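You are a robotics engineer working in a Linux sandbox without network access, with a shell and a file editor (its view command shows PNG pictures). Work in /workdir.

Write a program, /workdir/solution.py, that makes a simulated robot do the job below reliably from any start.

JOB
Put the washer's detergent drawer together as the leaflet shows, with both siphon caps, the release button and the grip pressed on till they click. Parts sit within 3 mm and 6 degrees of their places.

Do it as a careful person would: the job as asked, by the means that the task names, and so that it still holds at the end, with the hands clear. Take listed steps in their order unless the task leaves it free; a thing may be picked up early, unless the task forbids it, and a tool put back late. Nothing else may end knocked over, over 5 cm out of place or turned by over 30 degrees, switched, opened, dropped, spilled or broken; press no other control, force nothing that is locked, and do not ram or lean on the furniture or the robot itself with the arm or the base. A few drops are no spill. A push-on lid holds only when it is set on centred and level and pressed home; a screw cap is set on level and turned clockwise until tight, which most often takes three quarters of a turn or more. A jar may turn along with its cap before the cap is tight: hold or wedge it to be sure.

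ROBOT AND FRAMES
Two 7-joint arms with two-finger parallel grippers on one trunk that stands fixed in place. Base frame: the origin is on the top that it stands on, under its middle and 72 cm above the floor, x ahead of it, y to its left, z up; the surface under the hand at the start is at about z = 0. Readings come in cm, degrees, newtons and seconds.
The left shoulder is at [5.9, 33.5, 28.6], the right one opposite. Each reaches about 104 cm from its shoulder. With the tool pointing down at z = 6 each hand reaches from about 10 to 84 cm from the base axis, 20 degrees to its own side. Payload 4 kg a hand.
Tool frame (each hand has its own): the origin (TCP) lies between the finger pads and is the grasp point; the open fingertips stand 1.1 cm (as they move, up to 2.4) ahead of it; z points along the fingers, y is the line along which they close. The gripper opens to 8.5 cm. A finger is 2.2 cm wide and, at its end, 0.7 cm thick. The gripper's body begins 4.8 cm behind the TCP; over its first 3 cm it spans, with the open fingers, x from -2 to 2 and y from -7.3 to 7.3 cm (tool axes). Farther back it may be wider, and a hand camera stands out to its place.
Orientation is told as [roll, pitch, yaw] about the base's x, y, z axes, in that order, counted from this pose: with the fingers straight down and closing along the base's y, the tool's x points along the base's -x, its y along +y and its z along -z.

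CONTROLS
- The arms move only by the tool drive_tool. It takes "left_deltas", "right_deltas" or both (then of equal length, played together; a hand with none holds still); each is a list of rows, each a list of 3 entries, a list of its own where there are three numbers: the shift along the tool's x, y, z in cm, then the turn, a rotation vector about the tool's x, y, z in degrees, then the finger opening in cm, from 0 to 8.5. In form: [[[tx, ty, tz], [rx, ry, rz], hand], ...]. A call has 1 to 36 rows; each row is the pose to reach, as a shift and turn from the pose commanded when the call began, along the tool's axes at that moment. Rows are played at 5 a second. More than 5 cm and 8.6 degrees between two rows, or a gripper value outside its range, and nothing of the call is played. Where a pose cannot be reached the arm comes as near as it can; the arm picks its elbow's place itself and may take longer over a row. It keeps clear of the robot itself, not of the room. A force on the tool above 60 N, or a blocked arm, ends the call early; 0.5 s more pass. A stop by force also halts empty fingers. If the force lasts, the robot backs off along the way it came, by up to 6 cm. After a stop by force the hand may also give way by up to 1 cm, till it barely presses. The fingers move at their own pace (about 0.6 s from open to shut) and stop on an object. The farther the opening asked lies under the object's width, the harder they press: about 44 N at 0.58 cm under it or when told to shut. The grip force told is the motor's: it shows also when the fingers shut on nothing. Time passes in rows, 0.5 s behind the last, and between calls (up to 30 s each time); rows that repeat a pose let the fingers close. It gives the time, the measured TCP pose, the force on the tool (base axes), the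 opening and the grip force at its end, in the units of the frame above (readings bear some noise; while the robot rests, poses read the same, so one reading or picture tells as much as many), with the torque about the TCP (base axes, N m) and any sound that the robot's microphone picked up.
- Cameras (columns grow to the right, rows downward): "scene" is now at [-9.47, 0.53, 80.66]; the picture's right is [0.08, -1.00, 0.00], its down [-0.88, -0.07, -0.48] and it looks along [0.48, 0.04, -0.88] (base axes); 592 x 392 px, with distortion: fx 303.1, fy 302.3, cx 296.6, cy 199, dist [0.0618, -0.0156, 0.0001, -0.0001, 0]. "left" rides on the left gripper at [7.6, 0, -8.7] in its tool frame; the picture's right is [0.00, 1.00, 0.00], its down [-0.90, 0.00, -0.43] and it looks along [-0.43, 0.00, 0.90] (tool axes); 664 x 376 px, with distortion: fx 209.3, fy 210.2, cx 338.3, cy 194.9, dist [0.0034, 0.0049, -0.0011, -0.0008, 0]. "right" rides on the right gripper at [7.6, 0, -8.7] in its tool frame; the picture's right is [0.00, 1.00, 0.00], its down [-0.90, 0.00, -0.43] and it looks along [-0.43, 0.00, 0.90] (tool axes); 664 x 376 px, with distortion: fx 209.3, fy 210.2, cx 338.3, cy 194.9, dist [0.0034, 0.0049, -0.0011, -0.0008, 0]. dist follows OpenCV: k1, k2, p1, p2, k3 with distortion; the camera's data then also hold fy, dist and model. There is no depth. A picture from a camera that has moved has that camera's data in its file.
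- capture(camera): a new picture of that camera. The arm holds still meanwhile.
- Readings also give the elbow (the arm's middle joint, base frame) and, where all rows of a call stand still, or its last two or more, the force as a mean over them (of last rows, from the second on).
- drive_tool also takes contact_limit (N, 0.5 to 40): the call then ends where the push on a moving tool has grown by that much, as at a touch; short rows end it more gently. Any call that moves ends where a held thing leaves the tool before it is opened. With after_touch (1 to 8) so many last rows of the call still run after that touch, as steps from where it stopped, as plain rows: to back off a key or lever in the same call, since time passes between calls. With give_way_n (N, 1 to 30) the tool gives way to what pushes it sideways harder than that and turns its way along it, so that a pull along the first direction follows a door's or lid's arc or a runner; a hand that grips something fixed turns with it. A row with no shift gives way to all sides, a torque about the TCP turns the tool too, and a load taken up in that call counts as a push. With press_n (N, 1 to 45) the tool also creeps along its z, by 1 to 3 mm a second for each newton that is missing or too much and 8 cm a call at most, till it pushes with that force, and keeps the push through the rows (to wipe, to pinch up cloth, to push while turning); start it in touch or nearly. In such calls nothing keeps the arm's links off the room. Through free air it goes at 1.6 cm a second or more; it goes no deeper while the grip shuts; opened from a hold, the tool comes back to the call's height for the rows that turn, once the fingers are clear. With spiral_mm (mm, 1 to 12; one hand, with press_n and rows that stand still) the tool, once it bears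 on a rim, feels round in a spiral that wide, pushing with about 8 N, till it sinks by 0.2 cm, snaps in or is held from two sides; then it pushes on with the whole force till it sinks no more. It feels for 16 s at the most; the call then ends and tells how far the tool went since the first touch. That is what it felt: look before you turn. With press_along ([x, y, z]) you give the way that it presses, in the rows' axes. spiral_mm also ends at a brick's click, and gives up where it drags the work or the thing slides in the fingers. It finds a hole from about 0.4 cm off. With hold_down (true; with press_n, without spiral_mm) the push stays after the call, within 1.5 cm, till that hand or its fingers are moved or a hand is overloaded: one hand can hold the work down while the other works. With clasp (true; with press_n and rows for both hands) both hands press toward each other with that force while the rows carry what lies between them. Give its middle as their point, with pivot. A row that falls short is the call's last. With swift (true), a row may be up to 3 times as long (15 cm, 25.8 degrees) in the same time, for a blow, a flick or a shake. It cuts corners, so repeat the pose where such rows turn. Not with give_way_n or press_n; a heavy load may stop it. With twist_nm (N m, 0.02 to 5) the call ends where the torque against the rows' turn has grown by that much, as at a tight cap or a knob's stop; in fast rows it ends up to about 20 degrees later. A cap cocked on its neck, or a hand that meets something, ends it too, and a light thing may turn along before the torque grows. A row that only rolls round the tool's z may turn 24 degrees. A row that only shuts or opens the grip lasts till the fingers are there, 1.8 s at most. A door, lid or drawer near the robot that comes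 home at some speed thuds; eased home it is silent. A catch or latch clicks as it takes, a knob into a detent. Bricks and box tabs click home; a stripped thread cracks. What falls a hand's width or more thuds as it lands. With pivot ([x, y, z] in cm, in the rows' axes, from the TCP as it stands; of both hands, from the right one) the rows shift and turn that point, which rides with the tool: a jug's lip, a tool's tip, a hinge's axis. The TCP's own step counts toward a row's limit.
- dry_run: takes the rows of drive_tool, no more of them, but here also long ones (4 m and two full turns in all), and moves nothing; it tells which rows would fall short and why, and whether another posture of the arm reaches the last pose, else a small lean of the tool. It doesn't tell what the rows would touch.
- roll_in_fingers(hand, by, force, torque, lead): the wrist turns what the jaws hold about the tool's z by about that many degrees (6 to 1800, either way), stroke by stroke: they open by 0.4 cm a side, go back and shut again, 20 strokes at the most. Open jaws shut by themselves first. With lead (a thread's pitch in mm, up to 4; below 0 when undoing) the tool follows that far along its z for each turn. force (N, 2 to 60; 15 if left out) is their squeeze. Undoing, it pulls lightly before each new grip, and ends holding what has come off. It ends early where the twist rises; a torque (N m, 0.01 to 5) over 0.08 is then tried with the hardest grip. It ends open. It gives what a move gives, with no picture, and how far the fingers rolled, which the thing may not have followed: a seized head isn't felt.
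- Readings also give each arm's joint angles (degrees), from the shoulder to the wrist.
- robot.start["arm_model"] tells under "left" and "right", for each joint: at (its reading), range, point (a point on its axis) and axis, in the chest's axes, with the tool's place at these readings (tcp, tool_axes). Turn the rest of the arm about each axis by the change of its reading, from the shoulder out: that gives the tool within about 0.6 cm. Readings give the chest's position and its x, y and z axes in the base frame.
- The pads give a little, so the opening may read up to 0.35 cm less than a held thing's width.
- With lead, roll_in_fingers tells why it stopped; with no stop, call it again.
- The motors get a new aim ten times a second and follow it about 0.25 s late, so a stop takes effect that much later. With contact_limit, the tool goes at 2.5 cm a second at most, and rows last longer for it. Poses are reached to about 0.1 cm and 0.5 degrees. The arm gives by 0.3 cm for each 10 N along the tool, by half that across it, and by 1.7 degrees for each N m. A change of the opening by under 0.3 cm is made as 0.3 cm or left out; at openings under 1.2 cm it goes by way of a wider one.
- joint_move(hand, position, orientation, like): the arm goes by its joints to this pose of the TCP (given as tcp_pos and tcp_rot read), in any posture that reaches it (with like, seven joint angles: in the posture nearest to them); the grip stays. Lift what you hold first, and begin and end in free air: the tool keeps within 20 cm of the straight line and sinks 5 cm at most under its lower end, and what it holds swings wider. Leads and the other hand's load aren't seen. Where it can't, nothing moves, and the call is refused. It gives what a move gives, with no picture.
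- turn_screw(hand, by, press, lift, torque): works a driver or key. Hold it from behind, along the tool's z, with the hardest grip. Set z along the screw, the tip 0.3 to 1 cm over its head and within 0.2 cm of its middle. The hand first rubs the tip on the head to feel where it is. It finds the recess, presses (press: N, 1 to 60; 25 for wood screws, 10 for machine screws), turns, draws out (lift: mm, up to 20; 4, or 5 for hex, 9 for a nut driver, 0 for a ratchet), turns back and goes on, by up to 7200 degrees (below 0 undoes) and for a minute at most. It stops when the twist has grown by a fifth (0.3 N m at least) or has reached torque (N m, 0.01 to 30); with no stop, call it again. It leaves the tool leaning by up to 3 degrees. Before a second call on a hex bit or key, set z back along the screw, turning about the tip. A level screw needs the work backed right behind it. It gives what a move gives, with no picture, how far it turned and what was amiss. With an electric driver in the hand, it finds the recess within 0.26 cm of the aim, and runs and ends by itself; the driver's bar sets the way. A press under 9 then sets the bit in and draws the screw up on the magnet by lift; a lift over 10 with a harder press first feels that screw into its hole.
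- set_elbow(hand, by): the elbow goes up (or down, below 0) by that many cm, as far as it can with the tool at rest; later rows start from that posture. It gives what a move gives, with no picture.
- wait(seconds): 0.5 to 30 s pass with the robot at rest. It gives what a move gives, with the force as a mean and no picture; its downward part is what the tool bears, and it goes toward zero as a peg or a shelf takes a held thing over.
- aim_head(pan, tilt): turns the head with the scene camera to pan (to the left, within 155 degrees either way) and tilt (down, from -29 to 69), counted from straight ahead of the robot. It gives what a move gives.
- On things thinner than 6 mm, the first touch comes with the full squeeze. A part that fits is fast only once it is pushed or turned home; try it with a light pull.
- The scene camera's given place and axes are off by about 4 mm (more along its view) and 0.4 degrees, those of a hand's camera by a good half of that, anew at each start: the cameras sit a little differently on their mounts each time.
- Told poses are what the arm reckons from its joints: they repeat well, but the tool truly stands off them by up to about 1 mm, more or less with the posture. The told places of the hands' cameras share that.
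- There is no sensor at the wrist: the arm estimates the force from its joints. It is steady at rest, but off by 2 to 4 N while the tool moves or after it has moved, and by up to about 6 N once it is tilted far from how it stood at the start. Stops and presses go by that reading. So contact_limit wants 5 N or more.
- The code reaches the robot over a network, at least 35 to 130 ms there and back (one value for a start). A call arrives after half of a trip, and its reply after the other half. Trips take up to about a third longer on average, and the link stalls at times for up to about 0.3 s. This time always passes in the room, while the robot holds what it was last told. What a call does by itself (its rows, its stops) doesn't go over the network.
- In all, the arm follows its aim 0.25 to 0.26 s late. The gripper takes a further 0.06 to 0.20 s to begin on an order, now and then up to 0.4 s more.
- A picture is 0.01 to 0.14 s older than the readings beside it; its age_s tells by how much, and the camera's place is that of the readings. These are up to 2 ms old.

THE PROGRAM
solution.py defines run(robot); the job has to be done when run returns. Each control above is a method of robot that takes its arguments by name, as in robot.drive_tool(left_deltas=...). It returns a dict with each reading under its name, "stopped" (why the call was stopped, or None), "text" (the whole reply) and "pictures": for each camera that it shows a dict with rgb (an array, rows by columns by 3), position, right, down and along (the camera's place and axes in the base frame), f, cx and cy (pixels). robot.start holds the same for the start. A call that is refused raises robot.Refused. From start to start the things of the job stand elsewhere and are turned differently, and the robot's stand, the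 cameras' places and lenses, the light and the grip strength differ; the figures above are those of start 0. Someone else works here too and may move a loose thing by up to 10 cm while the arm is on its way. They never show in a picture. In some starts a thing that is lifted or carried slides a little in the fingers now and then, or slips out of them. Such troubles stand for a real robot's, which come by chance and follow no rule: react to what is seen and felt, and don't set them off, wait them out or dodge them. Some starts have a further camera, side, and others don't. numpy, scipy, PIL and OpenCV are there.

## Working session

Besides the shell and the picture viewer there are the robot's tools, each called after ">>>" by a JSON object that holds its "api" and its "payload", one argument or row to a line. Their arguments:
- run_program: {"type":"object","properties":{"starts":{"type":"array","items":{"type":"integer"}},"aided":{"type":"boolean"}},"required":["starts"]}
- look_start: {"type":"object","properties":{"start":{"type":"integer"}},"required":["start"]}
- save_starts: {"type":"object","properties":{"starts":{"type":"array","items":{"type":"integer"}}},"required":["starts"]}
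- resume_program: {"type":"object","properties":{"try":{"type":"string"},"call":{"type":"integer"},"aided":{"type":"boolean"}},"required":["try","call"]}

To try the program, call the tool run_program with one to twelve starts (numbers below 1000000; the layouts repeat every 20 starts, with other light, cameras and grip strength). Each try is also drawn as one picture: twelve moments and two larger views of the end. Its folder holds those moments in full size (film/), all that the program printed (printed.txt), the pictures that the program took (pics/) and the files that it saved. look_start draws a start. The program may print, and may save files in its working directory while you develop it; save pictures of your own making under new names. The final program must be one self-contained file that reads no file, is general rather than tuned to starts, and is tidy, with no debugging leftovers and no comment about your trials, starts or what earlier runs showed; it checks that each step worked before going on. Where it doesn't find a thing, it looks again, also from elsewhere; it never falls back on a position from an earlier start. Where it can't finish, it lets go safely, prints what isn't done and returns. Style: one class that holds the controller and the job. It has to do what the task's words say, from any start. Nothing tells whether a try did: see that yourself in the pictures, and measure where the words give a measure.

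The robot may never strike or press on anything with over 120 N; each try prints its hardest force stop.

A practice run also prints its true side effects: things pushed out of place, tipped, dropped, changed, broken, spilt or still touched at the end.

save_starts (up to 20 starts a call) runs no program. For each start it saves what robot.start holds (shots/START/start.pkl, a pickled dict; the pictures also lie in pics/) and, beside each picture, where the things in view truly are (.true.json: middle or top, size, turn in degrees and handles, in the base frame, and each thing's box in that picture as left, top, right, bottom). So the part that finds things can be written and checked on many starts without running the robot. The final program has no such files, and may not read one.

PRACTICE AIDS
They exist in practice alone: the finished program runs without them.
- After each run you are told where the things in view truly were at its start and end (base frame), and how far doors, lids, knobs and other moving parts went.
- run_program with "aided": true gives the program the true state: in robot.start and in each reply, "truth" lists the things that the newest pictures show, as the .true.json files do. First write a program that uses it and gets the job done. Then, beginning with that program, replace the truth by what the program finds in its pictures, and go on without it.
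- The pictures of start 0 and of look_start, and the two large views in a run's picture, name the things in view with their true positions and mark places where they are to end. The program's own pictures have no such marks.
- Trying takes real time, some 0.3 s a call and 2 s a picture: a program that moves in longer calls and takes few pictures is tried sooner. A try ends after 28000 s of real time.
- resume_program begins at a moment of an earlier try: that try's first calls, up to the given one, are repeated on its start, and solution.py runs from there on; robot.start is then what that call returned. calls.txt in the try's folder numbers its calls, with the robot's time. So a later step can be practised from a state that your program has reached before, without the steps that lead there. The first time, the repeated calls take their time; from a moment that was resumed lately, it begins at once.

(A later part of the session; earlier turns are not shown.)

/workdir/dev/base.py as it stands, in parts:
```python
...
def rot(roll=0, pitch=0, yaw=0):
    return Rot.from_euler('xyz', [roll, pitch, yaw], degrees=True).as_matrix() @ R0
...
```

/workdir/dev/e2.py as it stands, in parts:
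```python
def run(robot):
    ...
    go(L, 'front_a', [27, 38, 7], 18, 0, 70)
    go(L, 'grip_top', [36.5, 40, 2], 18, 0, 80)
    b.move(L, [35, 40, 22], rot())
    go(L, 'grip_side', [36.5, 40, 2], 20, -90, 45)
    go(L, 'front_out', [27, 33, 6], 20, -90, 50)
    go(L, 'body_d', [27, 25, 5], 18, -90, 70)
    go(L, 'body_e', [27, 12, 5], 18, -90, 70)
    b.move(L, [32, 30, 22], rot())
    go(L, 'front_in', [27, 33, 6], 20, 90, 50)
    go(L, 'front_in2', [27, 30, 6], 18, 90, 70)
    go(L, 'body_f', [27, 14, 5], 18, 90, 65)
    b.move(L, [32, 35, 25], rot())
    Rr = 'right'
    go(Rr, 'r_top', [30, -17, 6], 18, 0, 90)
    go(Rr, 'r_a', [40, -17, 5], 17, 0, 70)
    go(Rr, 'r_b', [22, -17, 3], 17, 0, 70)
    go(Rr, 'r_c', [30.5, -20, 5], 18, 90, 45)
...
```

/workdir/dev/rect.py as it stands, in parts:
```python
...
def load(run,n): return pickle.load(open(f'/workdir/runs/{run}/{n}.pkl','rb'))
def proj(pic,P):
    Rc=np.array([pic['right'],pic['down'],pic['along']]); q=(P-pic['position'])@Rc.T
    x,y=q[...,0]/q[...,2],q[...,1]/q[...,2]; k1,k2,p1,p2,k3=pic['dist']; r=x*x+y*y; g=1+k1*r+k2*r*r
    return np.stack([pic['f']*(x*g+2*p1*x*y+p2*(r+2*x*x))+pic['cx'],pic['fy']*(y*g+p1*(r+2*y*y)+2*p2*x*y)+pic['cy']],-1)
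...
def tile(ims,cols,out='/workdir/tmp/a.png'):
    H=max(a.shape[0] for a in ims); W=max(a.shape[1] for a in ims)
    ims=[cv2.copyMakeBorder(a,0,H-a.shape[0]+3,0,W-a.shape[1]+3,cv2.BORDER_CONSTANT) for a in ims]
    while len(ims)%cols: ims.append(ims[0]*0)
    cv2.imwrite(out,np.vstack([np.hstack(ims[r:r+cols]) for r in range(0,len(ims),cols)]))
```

View /workdir/tmp/a.png

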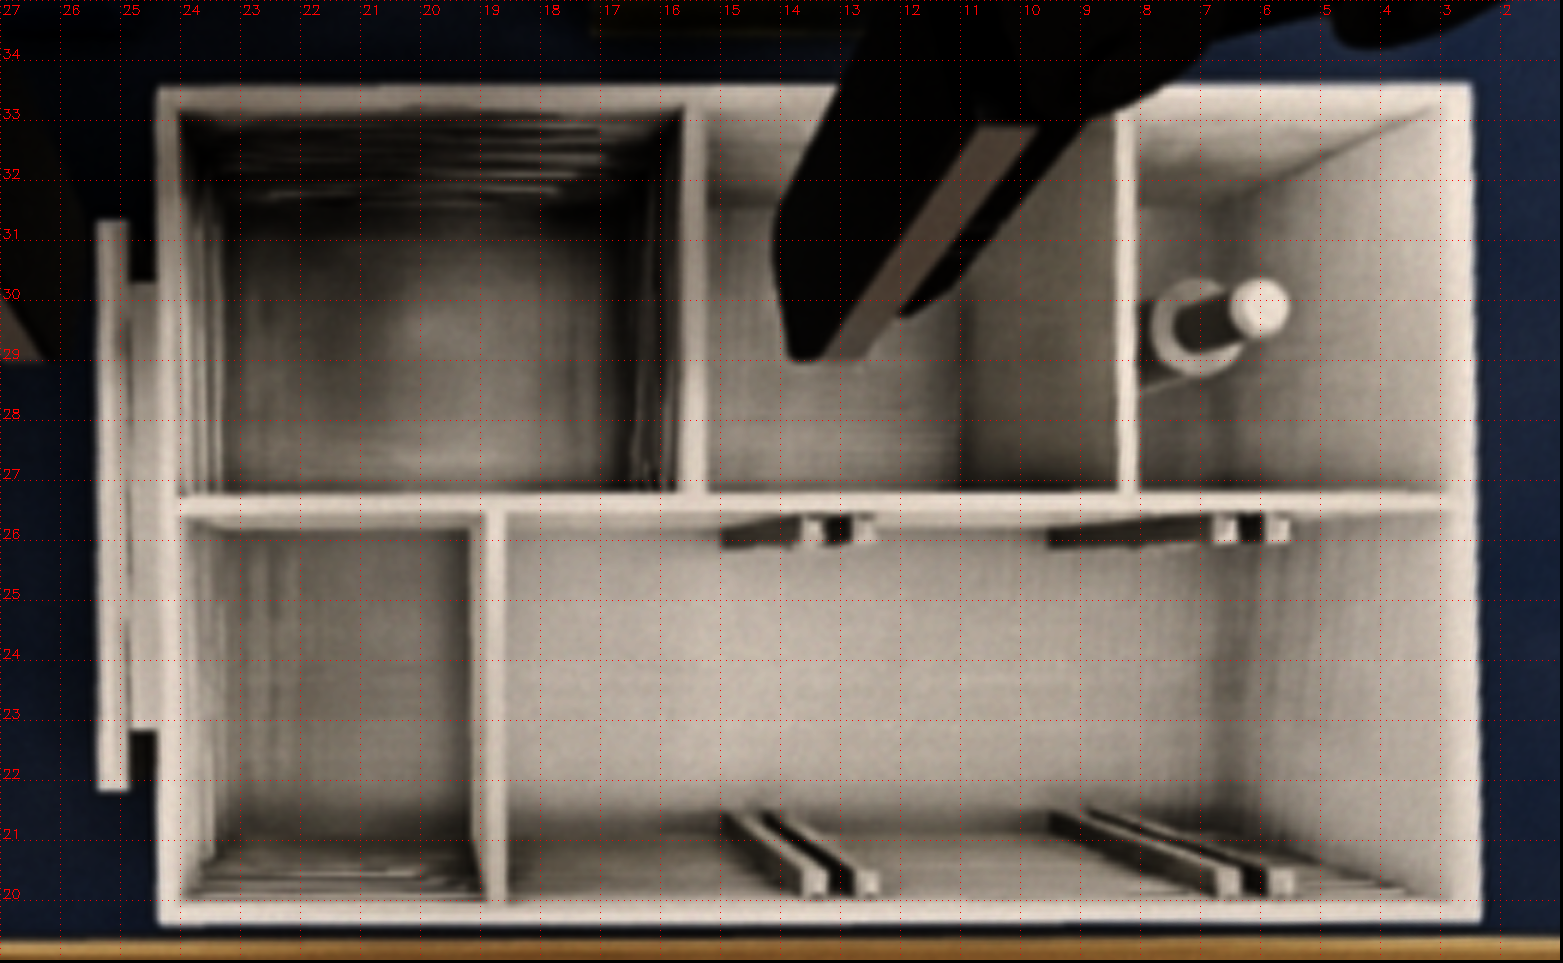

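View /workdir/tmp/b.png

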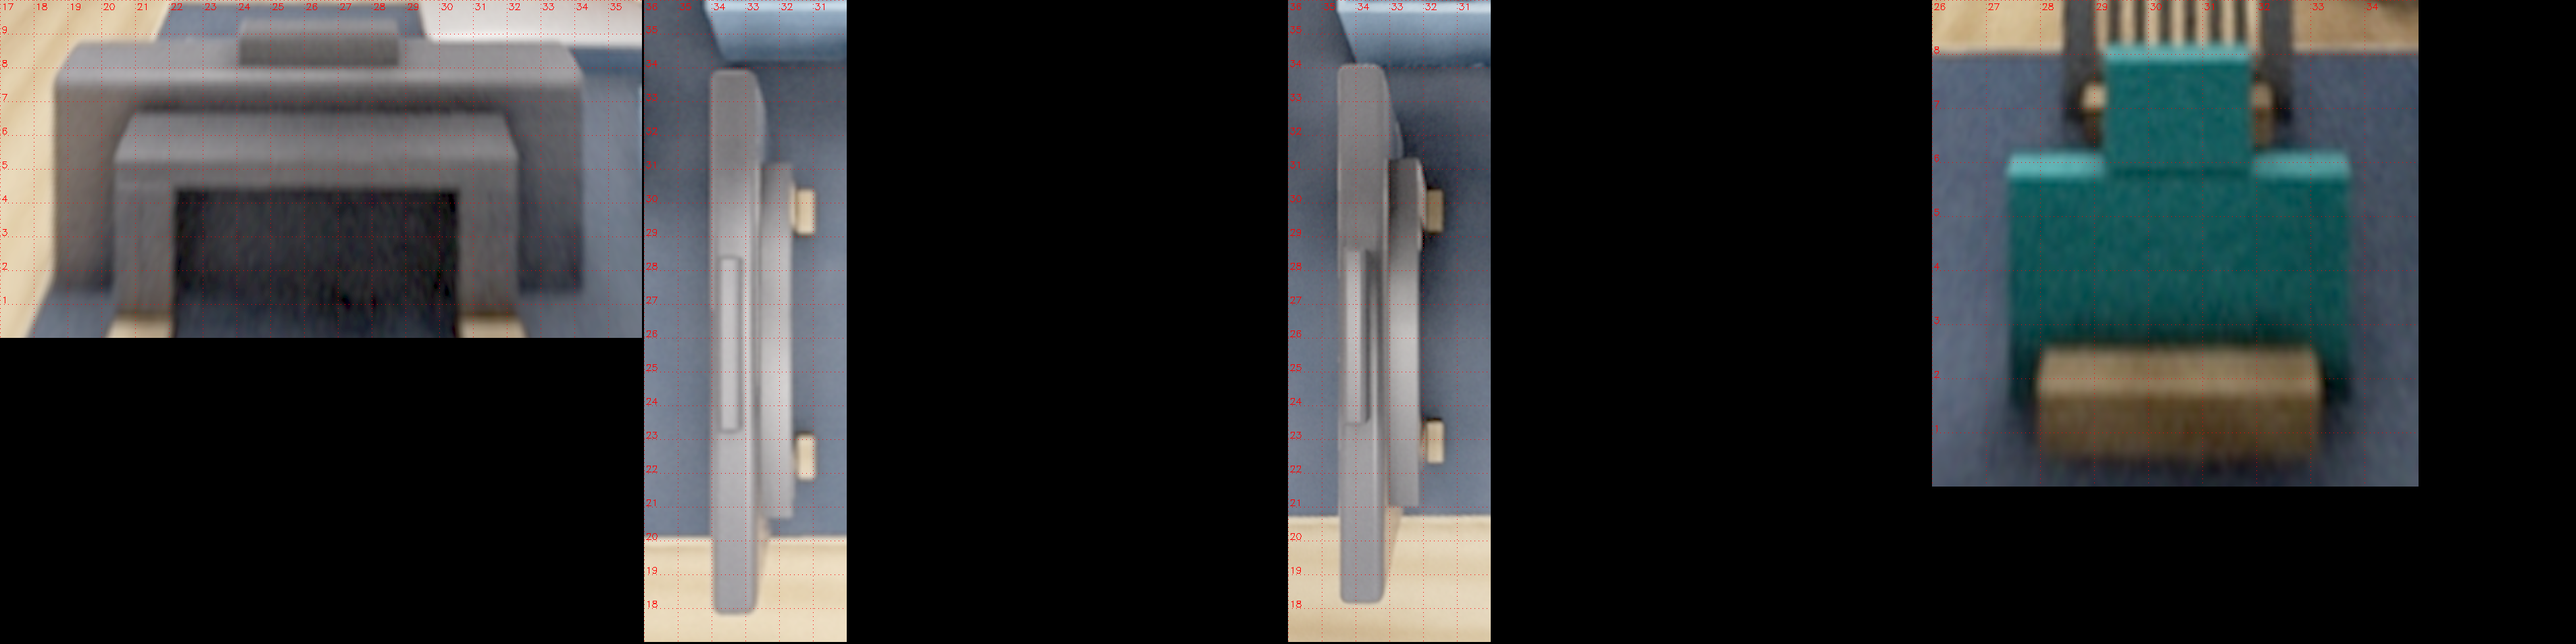

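```bash
cd /workdir/dev; cat > meas.py <<'EOF'
"""dimension measuring: bundle fit of named dimensions and camera mounts"""
import cv2,pickle,numpy as np,glob,os,sys
from scipy.spatial.transform import Rotation as Rot
from scipy.ndimage import map_coordinates
from base import rot
D=dict(bx=27,by=13.5,byaw=0,
 wall=.3,d1=2.05,d2=-5.15,d3=5.3,s1=-.45,s2=-7.3,gap=.55,rib=.3,ribd=.4,ribz=5.0,nk=3.75,hd=4.75,hy=11.5,railz=4.4,px=3.4,py=-8.0,pr=.45,pz=4.4,cr=.8,cz=2.4,
 iw=.2,ih=4.4,sw=4.2,bw=3.35,gw=2.55,id=3.2,tr=.6,tcr=.9,tcz=1.2,tabw=1.2,tabt=.25,
 hr=1.4,hh=1.0,sr=1.0,bhh=1.0,bsr=.85,
 ph=4.6,ptw=1.3,pw=3.2,pt=.2,
 fy=-.2,fh=6.8,fw=8.2,tw=2.5,tt=.3,ty=.5,cw=5.6,ci=3.85,ch=5.0,chi=4.4,
 gx=5.5,gy=1.2,gz=1.7)
def shapes(d):
    class N: pass
    n=N(); n.__dict__.update(d); w=n.wall
    body=[(-7,7,-11,11,0,.3),(-7,-7+w,-11,11,0,5),(7-w,7,-11,11,0,5),(-w/2,w/2,-11,11,0,5),(-7,7,-11,-11+w,0,5),(-7,7,11-w,11,0,5),
      (0,7,n.d1-w/2,n.d1+w/2,0,5),(0,7,n.d2-w/2,n.d2+w/2,0,5),(-7,0,n.d3-w/2,n.d3+w/2,0,5),
      (-n.nk,n.nk,11,n.hy,0,n.railz),(-n.hd,n.hd,n.hy,12,0,n.railz)]
    for s in (n.s1,n.s2):
        for y0 in (s-n.gap/2-n.rib,s+n.gap/2):
            body+=[(-7+w,-7+w+n.ribd,y0,y0+n.rib,0,n.ribz),(-w/2-n.ribd,-w/2,y0,y0+n.rib,0,n.ribz)]
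    def cup(b): return [(-n.id,n.id,-b,b,0,.2),(-n.id,-n.id+n.iw,-b,b,0,n.ih),(n.id-n.iw,n.id,-b,b,0,n.ih),(-n.id,n.id,-b,-b+n.iw,0,n.ih),(-n.id,n.id,b-n.iw,b,0,n.ih)]
    tube=[(0,0,n.tr,0,5.6),(0,0,n.tcr,0,n.tcz)]
    cap=([],[(0,0,n.hr,4.7-n.hh,4.7),(0,0,n.sr,0,4.7-n.hh)])
    plate=([(-n.pw,n.pw,-n.pt,n.pt,0,n.ph),(-n.ptw,n.ptw,-n.pt,n.pt,n.ph,6.6)],[])
    S=dict(body=(body,[(n.px,n.py,n.pr,0,n.pz),(n.px,n.py,n.cr,0,n.cz)]),soft=(cup(n.sw),tube),bleach=(cup(n.bw),tube),pre=(cup(n.gw)+[(-n.tabt,n.tabt,-n.tabw,n.tabw,0,6.2)],[]),
      bcap=cap,ycap=cap,button=([],[(0,0,n.hr,3.2-n.bhh,3.2),(0,0,n.bsr,0,3.2-n.bhh)]),gate=plate,grid=plate,
      front=([(-n.fw,n.fw,n.fy,1.2,0,n.fh),(-n.tw,n.tw,n.ty-n.tt,n.ty+n.tt,n.fh,7.6),(-n.cw,-n.ci,-1.2,n.fy,0,n.chi),(n.ci,n.cw,-1.2,n.fy,0,n.chi),(-n.cw,n.cw,-1.2,n.fy,n.chi,n.ch)],[]),
      grip=([(-n.gx,n.gx,-n.gy,n.gy,0,n.gz)],[]))
    return {k:(np.array(a,float).reshape(-1,6),np.array(b,float).reshape(-1,5)) for k,(a,b) in S.items()}
POS=dict(body=(27,13.5),soft=(40.7,30.5),bleach=(40.7,13),pre=(40.7,-16.5),gate=(30.5,-14),grid=(30.5,-20),front=(26.3,33),bcap=(41,21.5),ycap=(41,4.8),button=(21.5,-17),grip=(36.5,40))
def inside(S,P):
    B,C=S; m=np.zeros(len(P),bool)
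    for b in B: m|=((P>b[0::2])&(P<b[1::2])).all(1)
    for c in C: m|=(np.hypot(P[:,0]-c[0],P[:,1]-c[1])<c[2])&(P[:,2]>c[3])&(P[:,2]<c[4])
    return m
def hidden(S,P,eye):
    B,C=S; d=eye-P; d=np.where(abs(d)<1e-9,1e-9,d); m=np.zeros(len(P),bool)
    for b in B:
        t0=(b[0::2]-P)/d; t1=(b[1::2]-P)/d
        m|=np.maximum(np.minimum(t0,t1).max(1),0)<np.minimum(np.maximum(t0,t1).min(1),1)
    for c in C:
        o=P[:,:2]-c[:2]; a=(d[:,:2]**2).sum(1); h=(o*d[:,:2]).sum(1); q=h*h-a*((o*o).sum(1)-c[2]**2); s=np.sqrt(np.maximum(q,0))
        z0=(c[3]-P[:,2])/d[:,2]; z1=(c[4]-P[:,2])/d[:,2]
        m|=(q>0)&(np.maximum(np.maximum((-h-s)/a,np.minimum(z0,z1)),0)<np.minimum(np.minimum((-h+s)/a,np.maximum(z0,z1)),1))
    return m
def samples(S,eye,ref):
    B,C=S; P=[];T=[];A=[];Bn=[]; I=np.eye(3)
    for b,b0 in zip(B,ref[0]):
        for k in range(3):
            i,j=(k+1)%3,(k+2)%3; n=max(1,int((b0[2*k+1]-b0[2*k])/.25)); t=(np.arange(n)+.5)/n
            for si in (0,1):
                for sj in (0,1):
                    p=np.zeros((n,3)); p[:,k]=b[2*k]+t*(b[2*k+1]-b[2*k]); p[:,i]=b[2*i+si]; p[:,j]=b[2*j+sj]
                    P.append(p);T.append(np.tile(I[k],(n,1)));A.append(np.tile(I[i]*(2*si-1),(n,1)));Bn.append(np.tile(I[j]*(2*sj-1),(n,1)))
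    for c,c0 in zip(C,ref[1]):
        a=np.arange(24)*np.pi/12; r=np.c_[np.cos(a),np.sin(a),0*a]
        for z,s in((c[3],-1),(c[4],1)):
            P.append(r*c[2]+[c[0],c[1],z]);T.append(np.cross(I[2],r));A.append(r);Bn.append(np.tile(I[2]*s,(24,1)))
        e=eye[:2]-c[:2]; dist=np.hypot(*e); n=max(1,int((c0[4]-c0[3])/.2)); z=c[3]+(np.arange(n)+.5)/n*(c[4]-c[3])
        for s in(-1,1):
            a=np.arctan2(e[1],e[0])+s*np.arccos(min(1,c[2]/dist)); r=np.array([np.cos(a),np.sin(a),0])
            P.append(np.c_[np.full(n,c[0]+c[2]*r[0]),np.full(n,c[1]+c[2]*r[1]),z]);T.append(np.tile(I[2],(n,1)));A.append(np.tile(r,(n,1)));Bn.append(np.tile(r*.5,(n,1)))
    return [np.vstack(x) for x in(P,T,A,Bn)]
def cam(pic,fx):
    R=np.array([pic['right'],pic['down'],pic['along']]); c=pic['position']+fx[:3]@R
    return Rot.from_rotvec(fx[3:6],degrees=True).as_matrix()@R,c
def proj(pic,fx,P):
    R,c=cam(pic,fx); q=(P-c)@R.T; z=np.maximum(q[:,2],.5)
    x,y=q[:,0]/z,q[:,1]/z; k1,k2,p1,p2,k3=pic['dist']; r=x*x+y*y; g=(1+k1*r+k2*r*r)*(1+fx[6]/100)
    return np.stack([pic['f']*(x*g+2*p1*x*y+p2*(r+2*x*x))+pic['cx'],pic['fy']*(y*g+p1*(r+2*y*y)+2*p2*x*y)+pic['cy']],-1)
def gripper(w):
    tip=-3.24+np.sqrt(5.7**2-(w/2-.55)**2)
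    return np.array([(-1.4,1.4,w/2-.3,w/2+1.1,-5,tip+.3),(-1.4,1.4,-w/2-1.1,-w/2+.3,-5,tip+.3),(-2,2,w/2-1,8,-12,tip-2.3),(-2,2,-8,-w/2+1,-12,tip-2.3),(-3.9,3.9,-5,5,-14,-6.3)]),np.zeros((0,5))
def edge(img,uv,n,reach):
    s=np.arange(-reach-1,reach+1.01,.25); t=np.c_[-n[:,1],n[:,0]]
    pr=0
    for k in(-1,0,1):
        q=(uv[:,None]+s[None,:,None]*n[:,None]+k*t[:,None]).astype(np.float32)
        pr=pr+cv2.remap(img,q[...,0],q[...,1],cv2.INTER_CUBIC)/3
    g=np.linalg.norm(pr[:,4:]-pr[:,:-4],axis=2); s=s[2:-2]
    pk=(g[:,1:-1]>=g[:,:-2])&(g[:,1:-1]>g[:,2:]); sc=np.where(pk,np.sqrt(g[:,1:-1])*np.exp(-.5*(s[1:-1]/(reach*.6))**2),0)
    i=sc.argmax(1)+1; r=np.arange(len(i)); a,b,c=g[r,i-1],g[r,i],g[r,i+1]
    return s[i]+.125*(a-c)/np.minimum(a-2*b+c,-1e-6),np.where(sc.max(1)>0,b,0)
def world(d,k): return np.array([*POS[k],.9])+[d.get(k+'_x',0),d.get(k+'_y',0),0]
def run(pics,d,free,reaches,parts=None,draw=(),perview=.03,gam=1.0):
    fix={}; 
    for p in pics:
        p['img']=(255*(p['rgb']/255.)**gam).astype(np.float32); fix.setdefault(p['cam'],np.zeros(7)); p.setdefault('sh',np.zeros(3))
    cams=list(fix); ref=shapes(d)
    for reach in reaches:
        S=shapes(d); obs=[]
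        for p in pics:
            fx=fix[p['cam']]; eye=cam(p,fx)[1]+p['sh']; Rt=rot(*p['rot'])
            for k in (parts or S):
                o=world(d,k); P,T,A,B=samples(S[k],eye-o,ref[k]); e=.02
                ok=~(inside(S[k],P+e*(A-B))|inside(S[k],P+e*(B-A))&((A*B).sum(1)<.1)|inside(S[k],P+e*(A+B)))
                ok&=P[:,2]>.05
                W=P+o+e*(A+B)
                for j in S: ok&=~hidden(S[j],W-world(d,j),eye-world(d,j))
                ok&=~hidden(gripper(p['width']),(W-p['tcp'])@Rt,(eye-p['tcp'])@Rt)
                uv=proj(p,fx,P+o-p['sh']); t=proj(p,fx,P+o-p['sh']+.05*T)-uv; L=np.linalg.norm(t,axis=1)+1e-9; t/=L[:,None]
                ok&=(uv>6).all(1)&(uv[:,0]<657)&(uv[:,1]<369)&(np.linalg.norm(P+o-eye,axis=1)<27)&(L>.15)
                if ok.sum()<5: continue
                n=np.c_[-t[:,1],t[:,0]][ok]; off,st=edge(p['img'],uv[ok],n,reach)
                obs.append((p,k,ok,n,uv[ok]+off[:,None]*n,np.clip((st-6)/30,0,1),eye-o,uv[ok]))
        def res(S,d,fix):
            out=[]
            for p,k,ok,n,tg,w,eye,_ in obs:
                if S is not None: P=samples(S[k],eye,ref[k])[0][ok]; cache[id(ok)]=P
                else: P=base[id(ok)]
                out.append(((proj(p,fix[p['cam']],P+world(d,k)-p['sh'])-tg)*n).sum(1))
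            return np.concatenate(out)
        cache={}; r0=res(S,d,fix); base=dict(cache); J=[]; prior=[]; cur=[]
        for f in free:
            d2=dict(d); d2[f]=d2.get(f,0)+.01; J.append((res(shapes(d2),d2,fix)-r0)/.01); prior.append(.5); cur.append(0)
        for c in cams:
            for i in range(7):
                f2={a:b.copy() for a,b in fix.items()}; f2[c][i]+=.01; J.append((res(None,d,f2)-r0)/.01); prior.append(.5 if i<6 else FPR); cur.append(fix[c][i])
        for p in pics:
            for i in range(3):
                p['sh'][i]+=.01; J.append((res(None,d,fix)-r0)/.01); p['sh'][i]-=.01; prior.append(perview); cur.append(p['sh'][i])
        J=np.array(J).T; w0=np.concatenate([o[5] for o in obs]); x=np.zeros(J.shape[1]); pr=1/np.array(prior)**2
        for it in range(6):
            w=w0/(1+((r0+J@x)/(reach*.25))**2)**2*.5; H=J.T@(J*w[:,None])+np.diag(pr); x=-np.linalg.solve(H,J.T@(w*r0)+pr*cur)
        for i,f in enumerate(free): d[f]=d.get(f,0)+x[i]
        i=len(free)
        for c in cams: fix[c]+=x[i:i+7]; i+=7
        for p in pics: p['sh']+=x[i:i+3]; i+=3
        print(reach,len(r0),'med',np.median(abs((r0+J@x)[w0>.5])).round(3),{c:fix[c].round(3) for c in cams})
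    sd=np.sqrt(np.diag(np.linalg.inv(H)))
    print(' '.join('%s=%.3f(%.0f)'%(f,d[f],sd[i]*1000) for i,f in enumerate(free)))
    print({p['name']:tuple((p['sh']*10).round(1).tolist()) for p in pics})
    ims=[]
    for nm in draw:
        p=[q for q in pics if q['name']==nm][0]; a=cv2.resize(p['rgb'][...,::-1],None,fx=3,fy=3,interpolation=cv2.INTER_CUBIC)
        for o in obs:
            if o[0] is p:
                for u,w in zip(o[7],o[5]): cv2.circle(a,tuple(((u*3+1)*8).round().astype(int)),8,(0,0,255) if w>.3 else (255,0,255),-1,cv2.LINE_AA,3)
        ims.append(a[::-1,::-1])
    if ims: cv2.imwrite('/workdir/tmp/a.png',np.vstack(ims))
    return d,fix
FPR=1e-3
def loadall(r,names=None):
    out=[]
    for f in sorted(glob.glob(f'/workdir/runs/{r}/*.pkl')):
        p=pickle.load(open(f,'rb')); Rt=rot(*p['rot'])
        p['cam']=r[:3]+('R' if p['name'].startswith('r_') else 'L'); p['tcp']=np.array(p['tcp'])
        if names is None or p['name'] in names: out.append(p)
    return out
if __name__=='__main__':
    pics=loadall('003_start7')
    d,fix=run(pics,dict(D),[],[8,6,5,4,3,2],draw=['body_b','front_in'])
EOF
time python3 meas.py
```

```text
Traceback (most recent call last):
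  File "/workdir/dev/meas.py", line 152, in <module>
    pics=loadall('003_start7')
  File "/workdir/dev/meas.py", line 147, in loadall
    p=pickle.load(open(f,'rb')); Rt=rot(*p['rot'])
                                    ~~~^^^^^^^^^^^
TypeError: base.rot() argument after * must be an iterable, not NoneType

real	0m0.827s
user	0m0.535s
sys	0m0.160s
```

View /workdir/tmp/a.png

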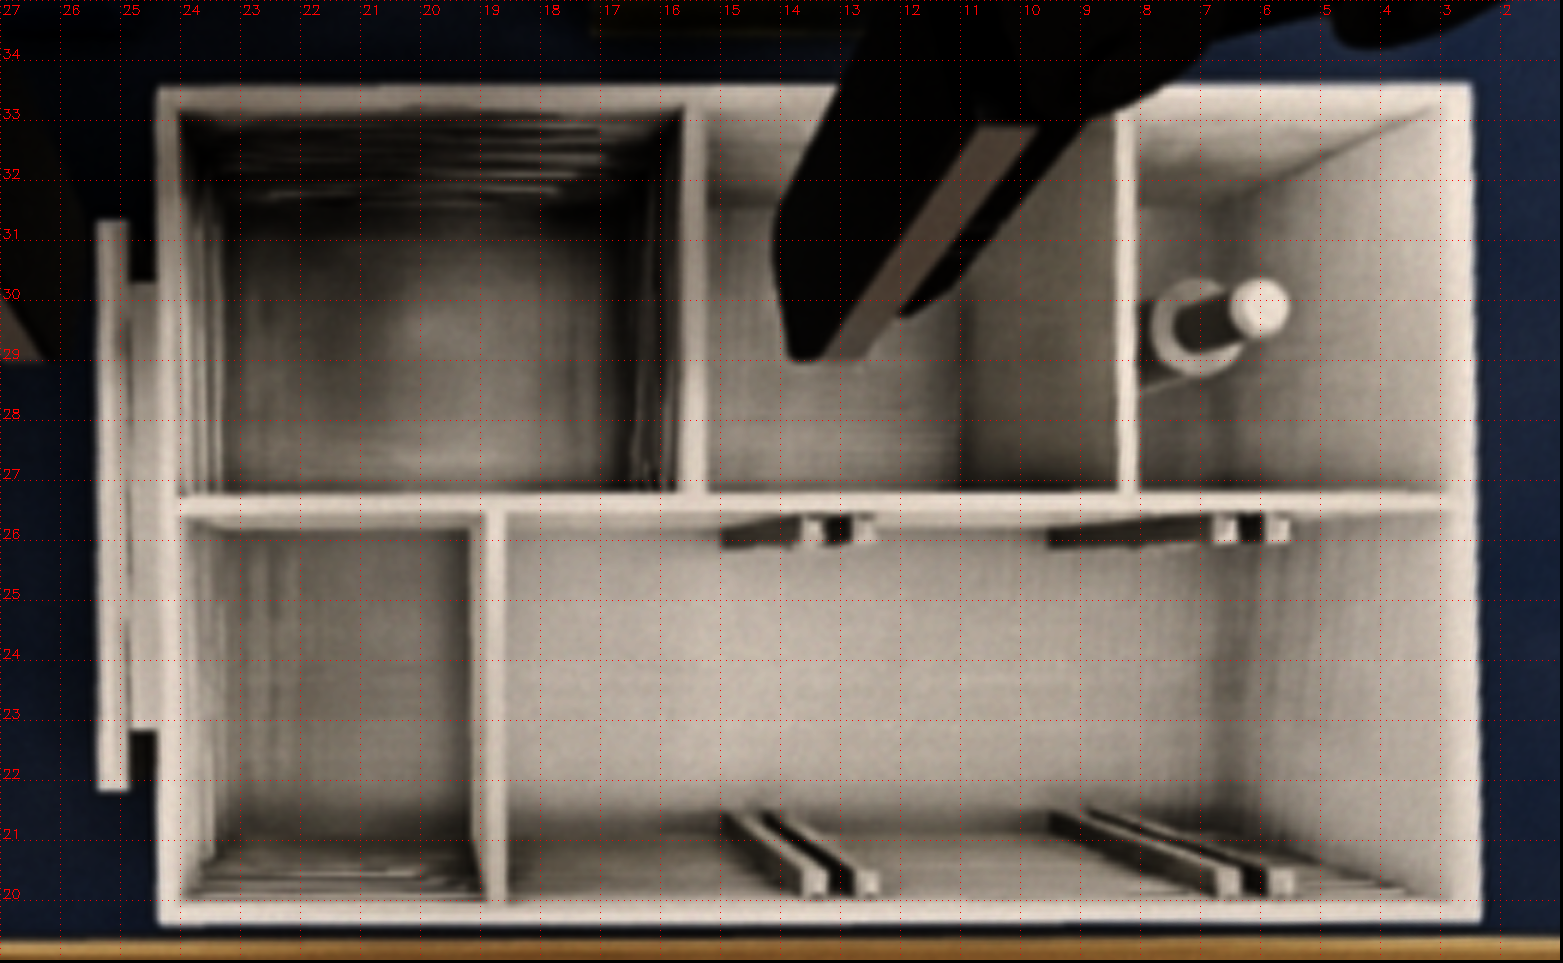

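```bash
cd /workdir/dev; python3 - <<'EOF'
import pickle,numpy as np
from base import rot
for i in (0,1,2,3,7,9):
    s=pickle.load(open(f'../shots/{i}/start.pkl','rb'))
    for h in ('left','right'):
        p=s['pictures'][h]; R=rot(*s[h+'_tcp_rot'])
        print(i,h,((p['position']-s[h+'_tcp_pos'])@R).round(2),(p['along']@R).round(4),(p['right']@R).round(4),p['f'],p['fy'],p['cx'],p['cy'],p['dist'])
EOF
python3 - <<'EOF'
s=open('meas.py').read()
s=s.replace("Rt=rot(*p['rot'])\n        p['cam']","Rt=0\n        p['cam']").replace("p['tcp']=np.array(p['tcp'])","Rc=np.array([p['right'],p['down'],p['along']]); M=np.array([[0,1,0],[-.9026,0,-.4305],[-.4305,0,.9026]]); p['Rt']=Rc.T@M; p['tcp']=p['position']-p['Rt']@[7.56,0,-8.6]; p['width']=p['width'] or 8.5").replace("Rt=rot(*p['rot'])","Rt=p['Rt']")
open('meas.py','w').write(s)
EOF
time python3 meas.py
```

```text
0 left [ 7.55  0.05 -8.59] [-4.305e-01 -3.000e-04  9.026e-01] [-1.3e-03  1.0e+00 -4.0e-04] 209.3 210.2 338.3 194.9 [ 0.0034  0.0049 -0.0011 -0.0008  0.    ]
0 right [ 7.61 -0.07 -8.6 ] [-4.311e-01  6.000e-04  9.023e-01] [ 2.e-04  1.e+00 -7.e-04] 209.3 210.2 338.3 194.9 [ 0.0034  0.0049 -0.0011 -0.0008  0.    ]
1 left [ 7.54  0.04 -8.6 ] [-4.305e-01 -1.000e-04  9.026e-01] [2.e-04 1.e+00 2.e-04] 209.3 210.2 338.3 194.9 [ 0.0034  0.0049 -0.0011 -0.0008  0.    ]
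1 right [ 7.6  -0.05 -8.6 ] [-4.301e-01  2.000e-04  9.028e-01] [-9.e-04  1.e+00 -6.e-04] 209.3 210.2 338.3 194.9 [ 0.0034  0.0049 -0.0011 -0.0008  0.    ]
2 left [ 7.52  0.05 -8.57] [-0.4303 -0.0012  0.9027] [-1.2e-03  1.0e+00  5.0e-04] 209.3 210.2 338.3 194.9 [ 0.0034  0.0049 -0.0011 -0.0008  0.    ]
2 right [ 7.6  -0.04 -8.6 ] [-4.313e-01 -6.000e-04  9.023e-01] [-1.4e-03  1.0e+00  1.0e-04] 209.3 210.2 338.3 194.9 [ 0.0034  0.0049 -0.0011 -0.0008  0.    ]
3 left [ 7.53  0.04 -8.57] [-4.308e-01 -5.000e-04  9.025e-01] [-7.e-04  1.e+00  2.e-04] 209.3 210.2 338.3 194.9 [ 0.0034  0.0049 -0.0011 -0.0008  0.    ]
3 right [ 7.62 -0.03 -8.64] [-0.4318 -0.0015  0.902 ] [-0.0012  1.      0.0011] 209.3 210.2 338.3 194.9 [ 0.0034  0.0049 -0.0011 -0.0008  0.    ]
7 left [ 7.57  0.06 -8.59] [-4.288e-01  1.000e-04  9.034e-01] [7.e-04 1.e+00 2.e-04] 209.3 210.2 338.3 194.9 [ 0.0034  0.0049 -0.0011 -0.0008  0.    ]
7 right [ 7.58 -0.01 -8.63] [-4.285e-01 -3.000e-04  9.036e-01] [7.e-04 1.e+00 6.e-04] 209.3 210.2 338.3 194.9 [ 0.0034  0.0049 -0.0011 -0.0008  0.    ]
9 left [ 7.55  0.05 -8.59] [-4.298e-01  5.000e-04  9.029e-01] [ 1.e-04  1.e+00 -5.e-04] 209.3 210.2 338.3 194.9 [ 0.0034  0.0049 -0.0011 -0.0008  0.    ]
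9 right [ 7.6  -0.03 -8.61] [-4.298e-01 -2.000e-04  9.029e-01] [-4.e-04  1.e+00 -1.e-04] 209.3 210.2 338.3 194.9 [ 0.0034  0.0049 -0.0011 -0.0008  0.    ]
8 21061 med 1.509 {'003L': array([ 0.066,  0.006, -0.052,  0.558, -0.032, -0.119,  0.   ]), '003R': array([ 0.071, -0.277, -0.02 ,  0.227,  0.134,  0.13 , -0.   ])}
6 21134 med 1.101 {'003L': array([ 0.095, -0.017, -0.069,  0.785, -0.029, -0.084,  0.   ]), '003R': array([ 0.08 , -0.32 , -0.019,  0.258,  0.152,  0.107,  0.   ])}
5 21107 med 0.904 {'003L': array([ 0.111,  0.044, -0.065,  0.725, -0.008, -0.098,  0.   ]), '003R': array([ 0.088, -0.317, -0.024,  0.248,  0.175,  0.104,  0.   ])}
4 20904 med 0.694 {'003L': array([ 0.105,  0.117, -0.042,  0.6  , -0.027, -0.111,  0.   ]), '003R': array([ 0.093, -0.3  , -0.027,  0.21 ,  0.187,  0.104,  0.   ])}
3 20765 med 0.589 {'003L': array([ 0.099,  0.146, -0.026,  0.538, -0.045, -0.087,  0.   ]), '003R': array([ 0.109, -0.266, -0.04 ,  0.132,  0.238,  0.124,  0.   ])}
2 20739 med 0.557 {'003L': array([ 0.112,  0.198, -0.007,  0.441, -0.023, -0.091,  0.   ]), '003R': array([ 0.14 , -0.202, -0.035, -0.06 ,  0.33 ,  0.177, -0.   ])}

{'body_a': (-0.6, -0.0, -0.4), 'body_b': (-1.4, 0.2, -0.1), 'body_c': (-0.8, -0.3, -0.3), 'body_d': (0.6, -0.7, 0.3), 'body_e': (0.3, -0.3, 0.0), 'body_f': (0.2, -0.6, -0.3), 'body_top': (0.6, 0.1, -0.3), 'front_a': (0.2, 0.1, -0.1), 'front_in': (0.3, -0.4, 0.1), 'front_in2': (0.2, 0.4, 0.2), 'front_out': (-0.2, 0.1, -0.1), 'front_top': (0.7, 0.4, 0.0), 'grip_side': (-0.2, -0.2, 0.1), 'grip_top': (0.2, -0.2, 0.3), 'ins_top': (-0.1, -0.1, -0.0), 'ins_top2': (0.9, -0.0, 0.0), 'r_a': (-0.2, 0.1, 0.1), 'r_b': (-0.0, 0.0, -0.0), 'r_c': (0.1, 0.1, 0.0), 'r_d': (0.1, 0.1, 0.1), 'r_e': (-0.3, -0.2, 0.1), 'r_top': (-0.2, 0.3, -0.0)}
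real	0m15.979s
user	0m16.606s
sys	0m0.217s
```

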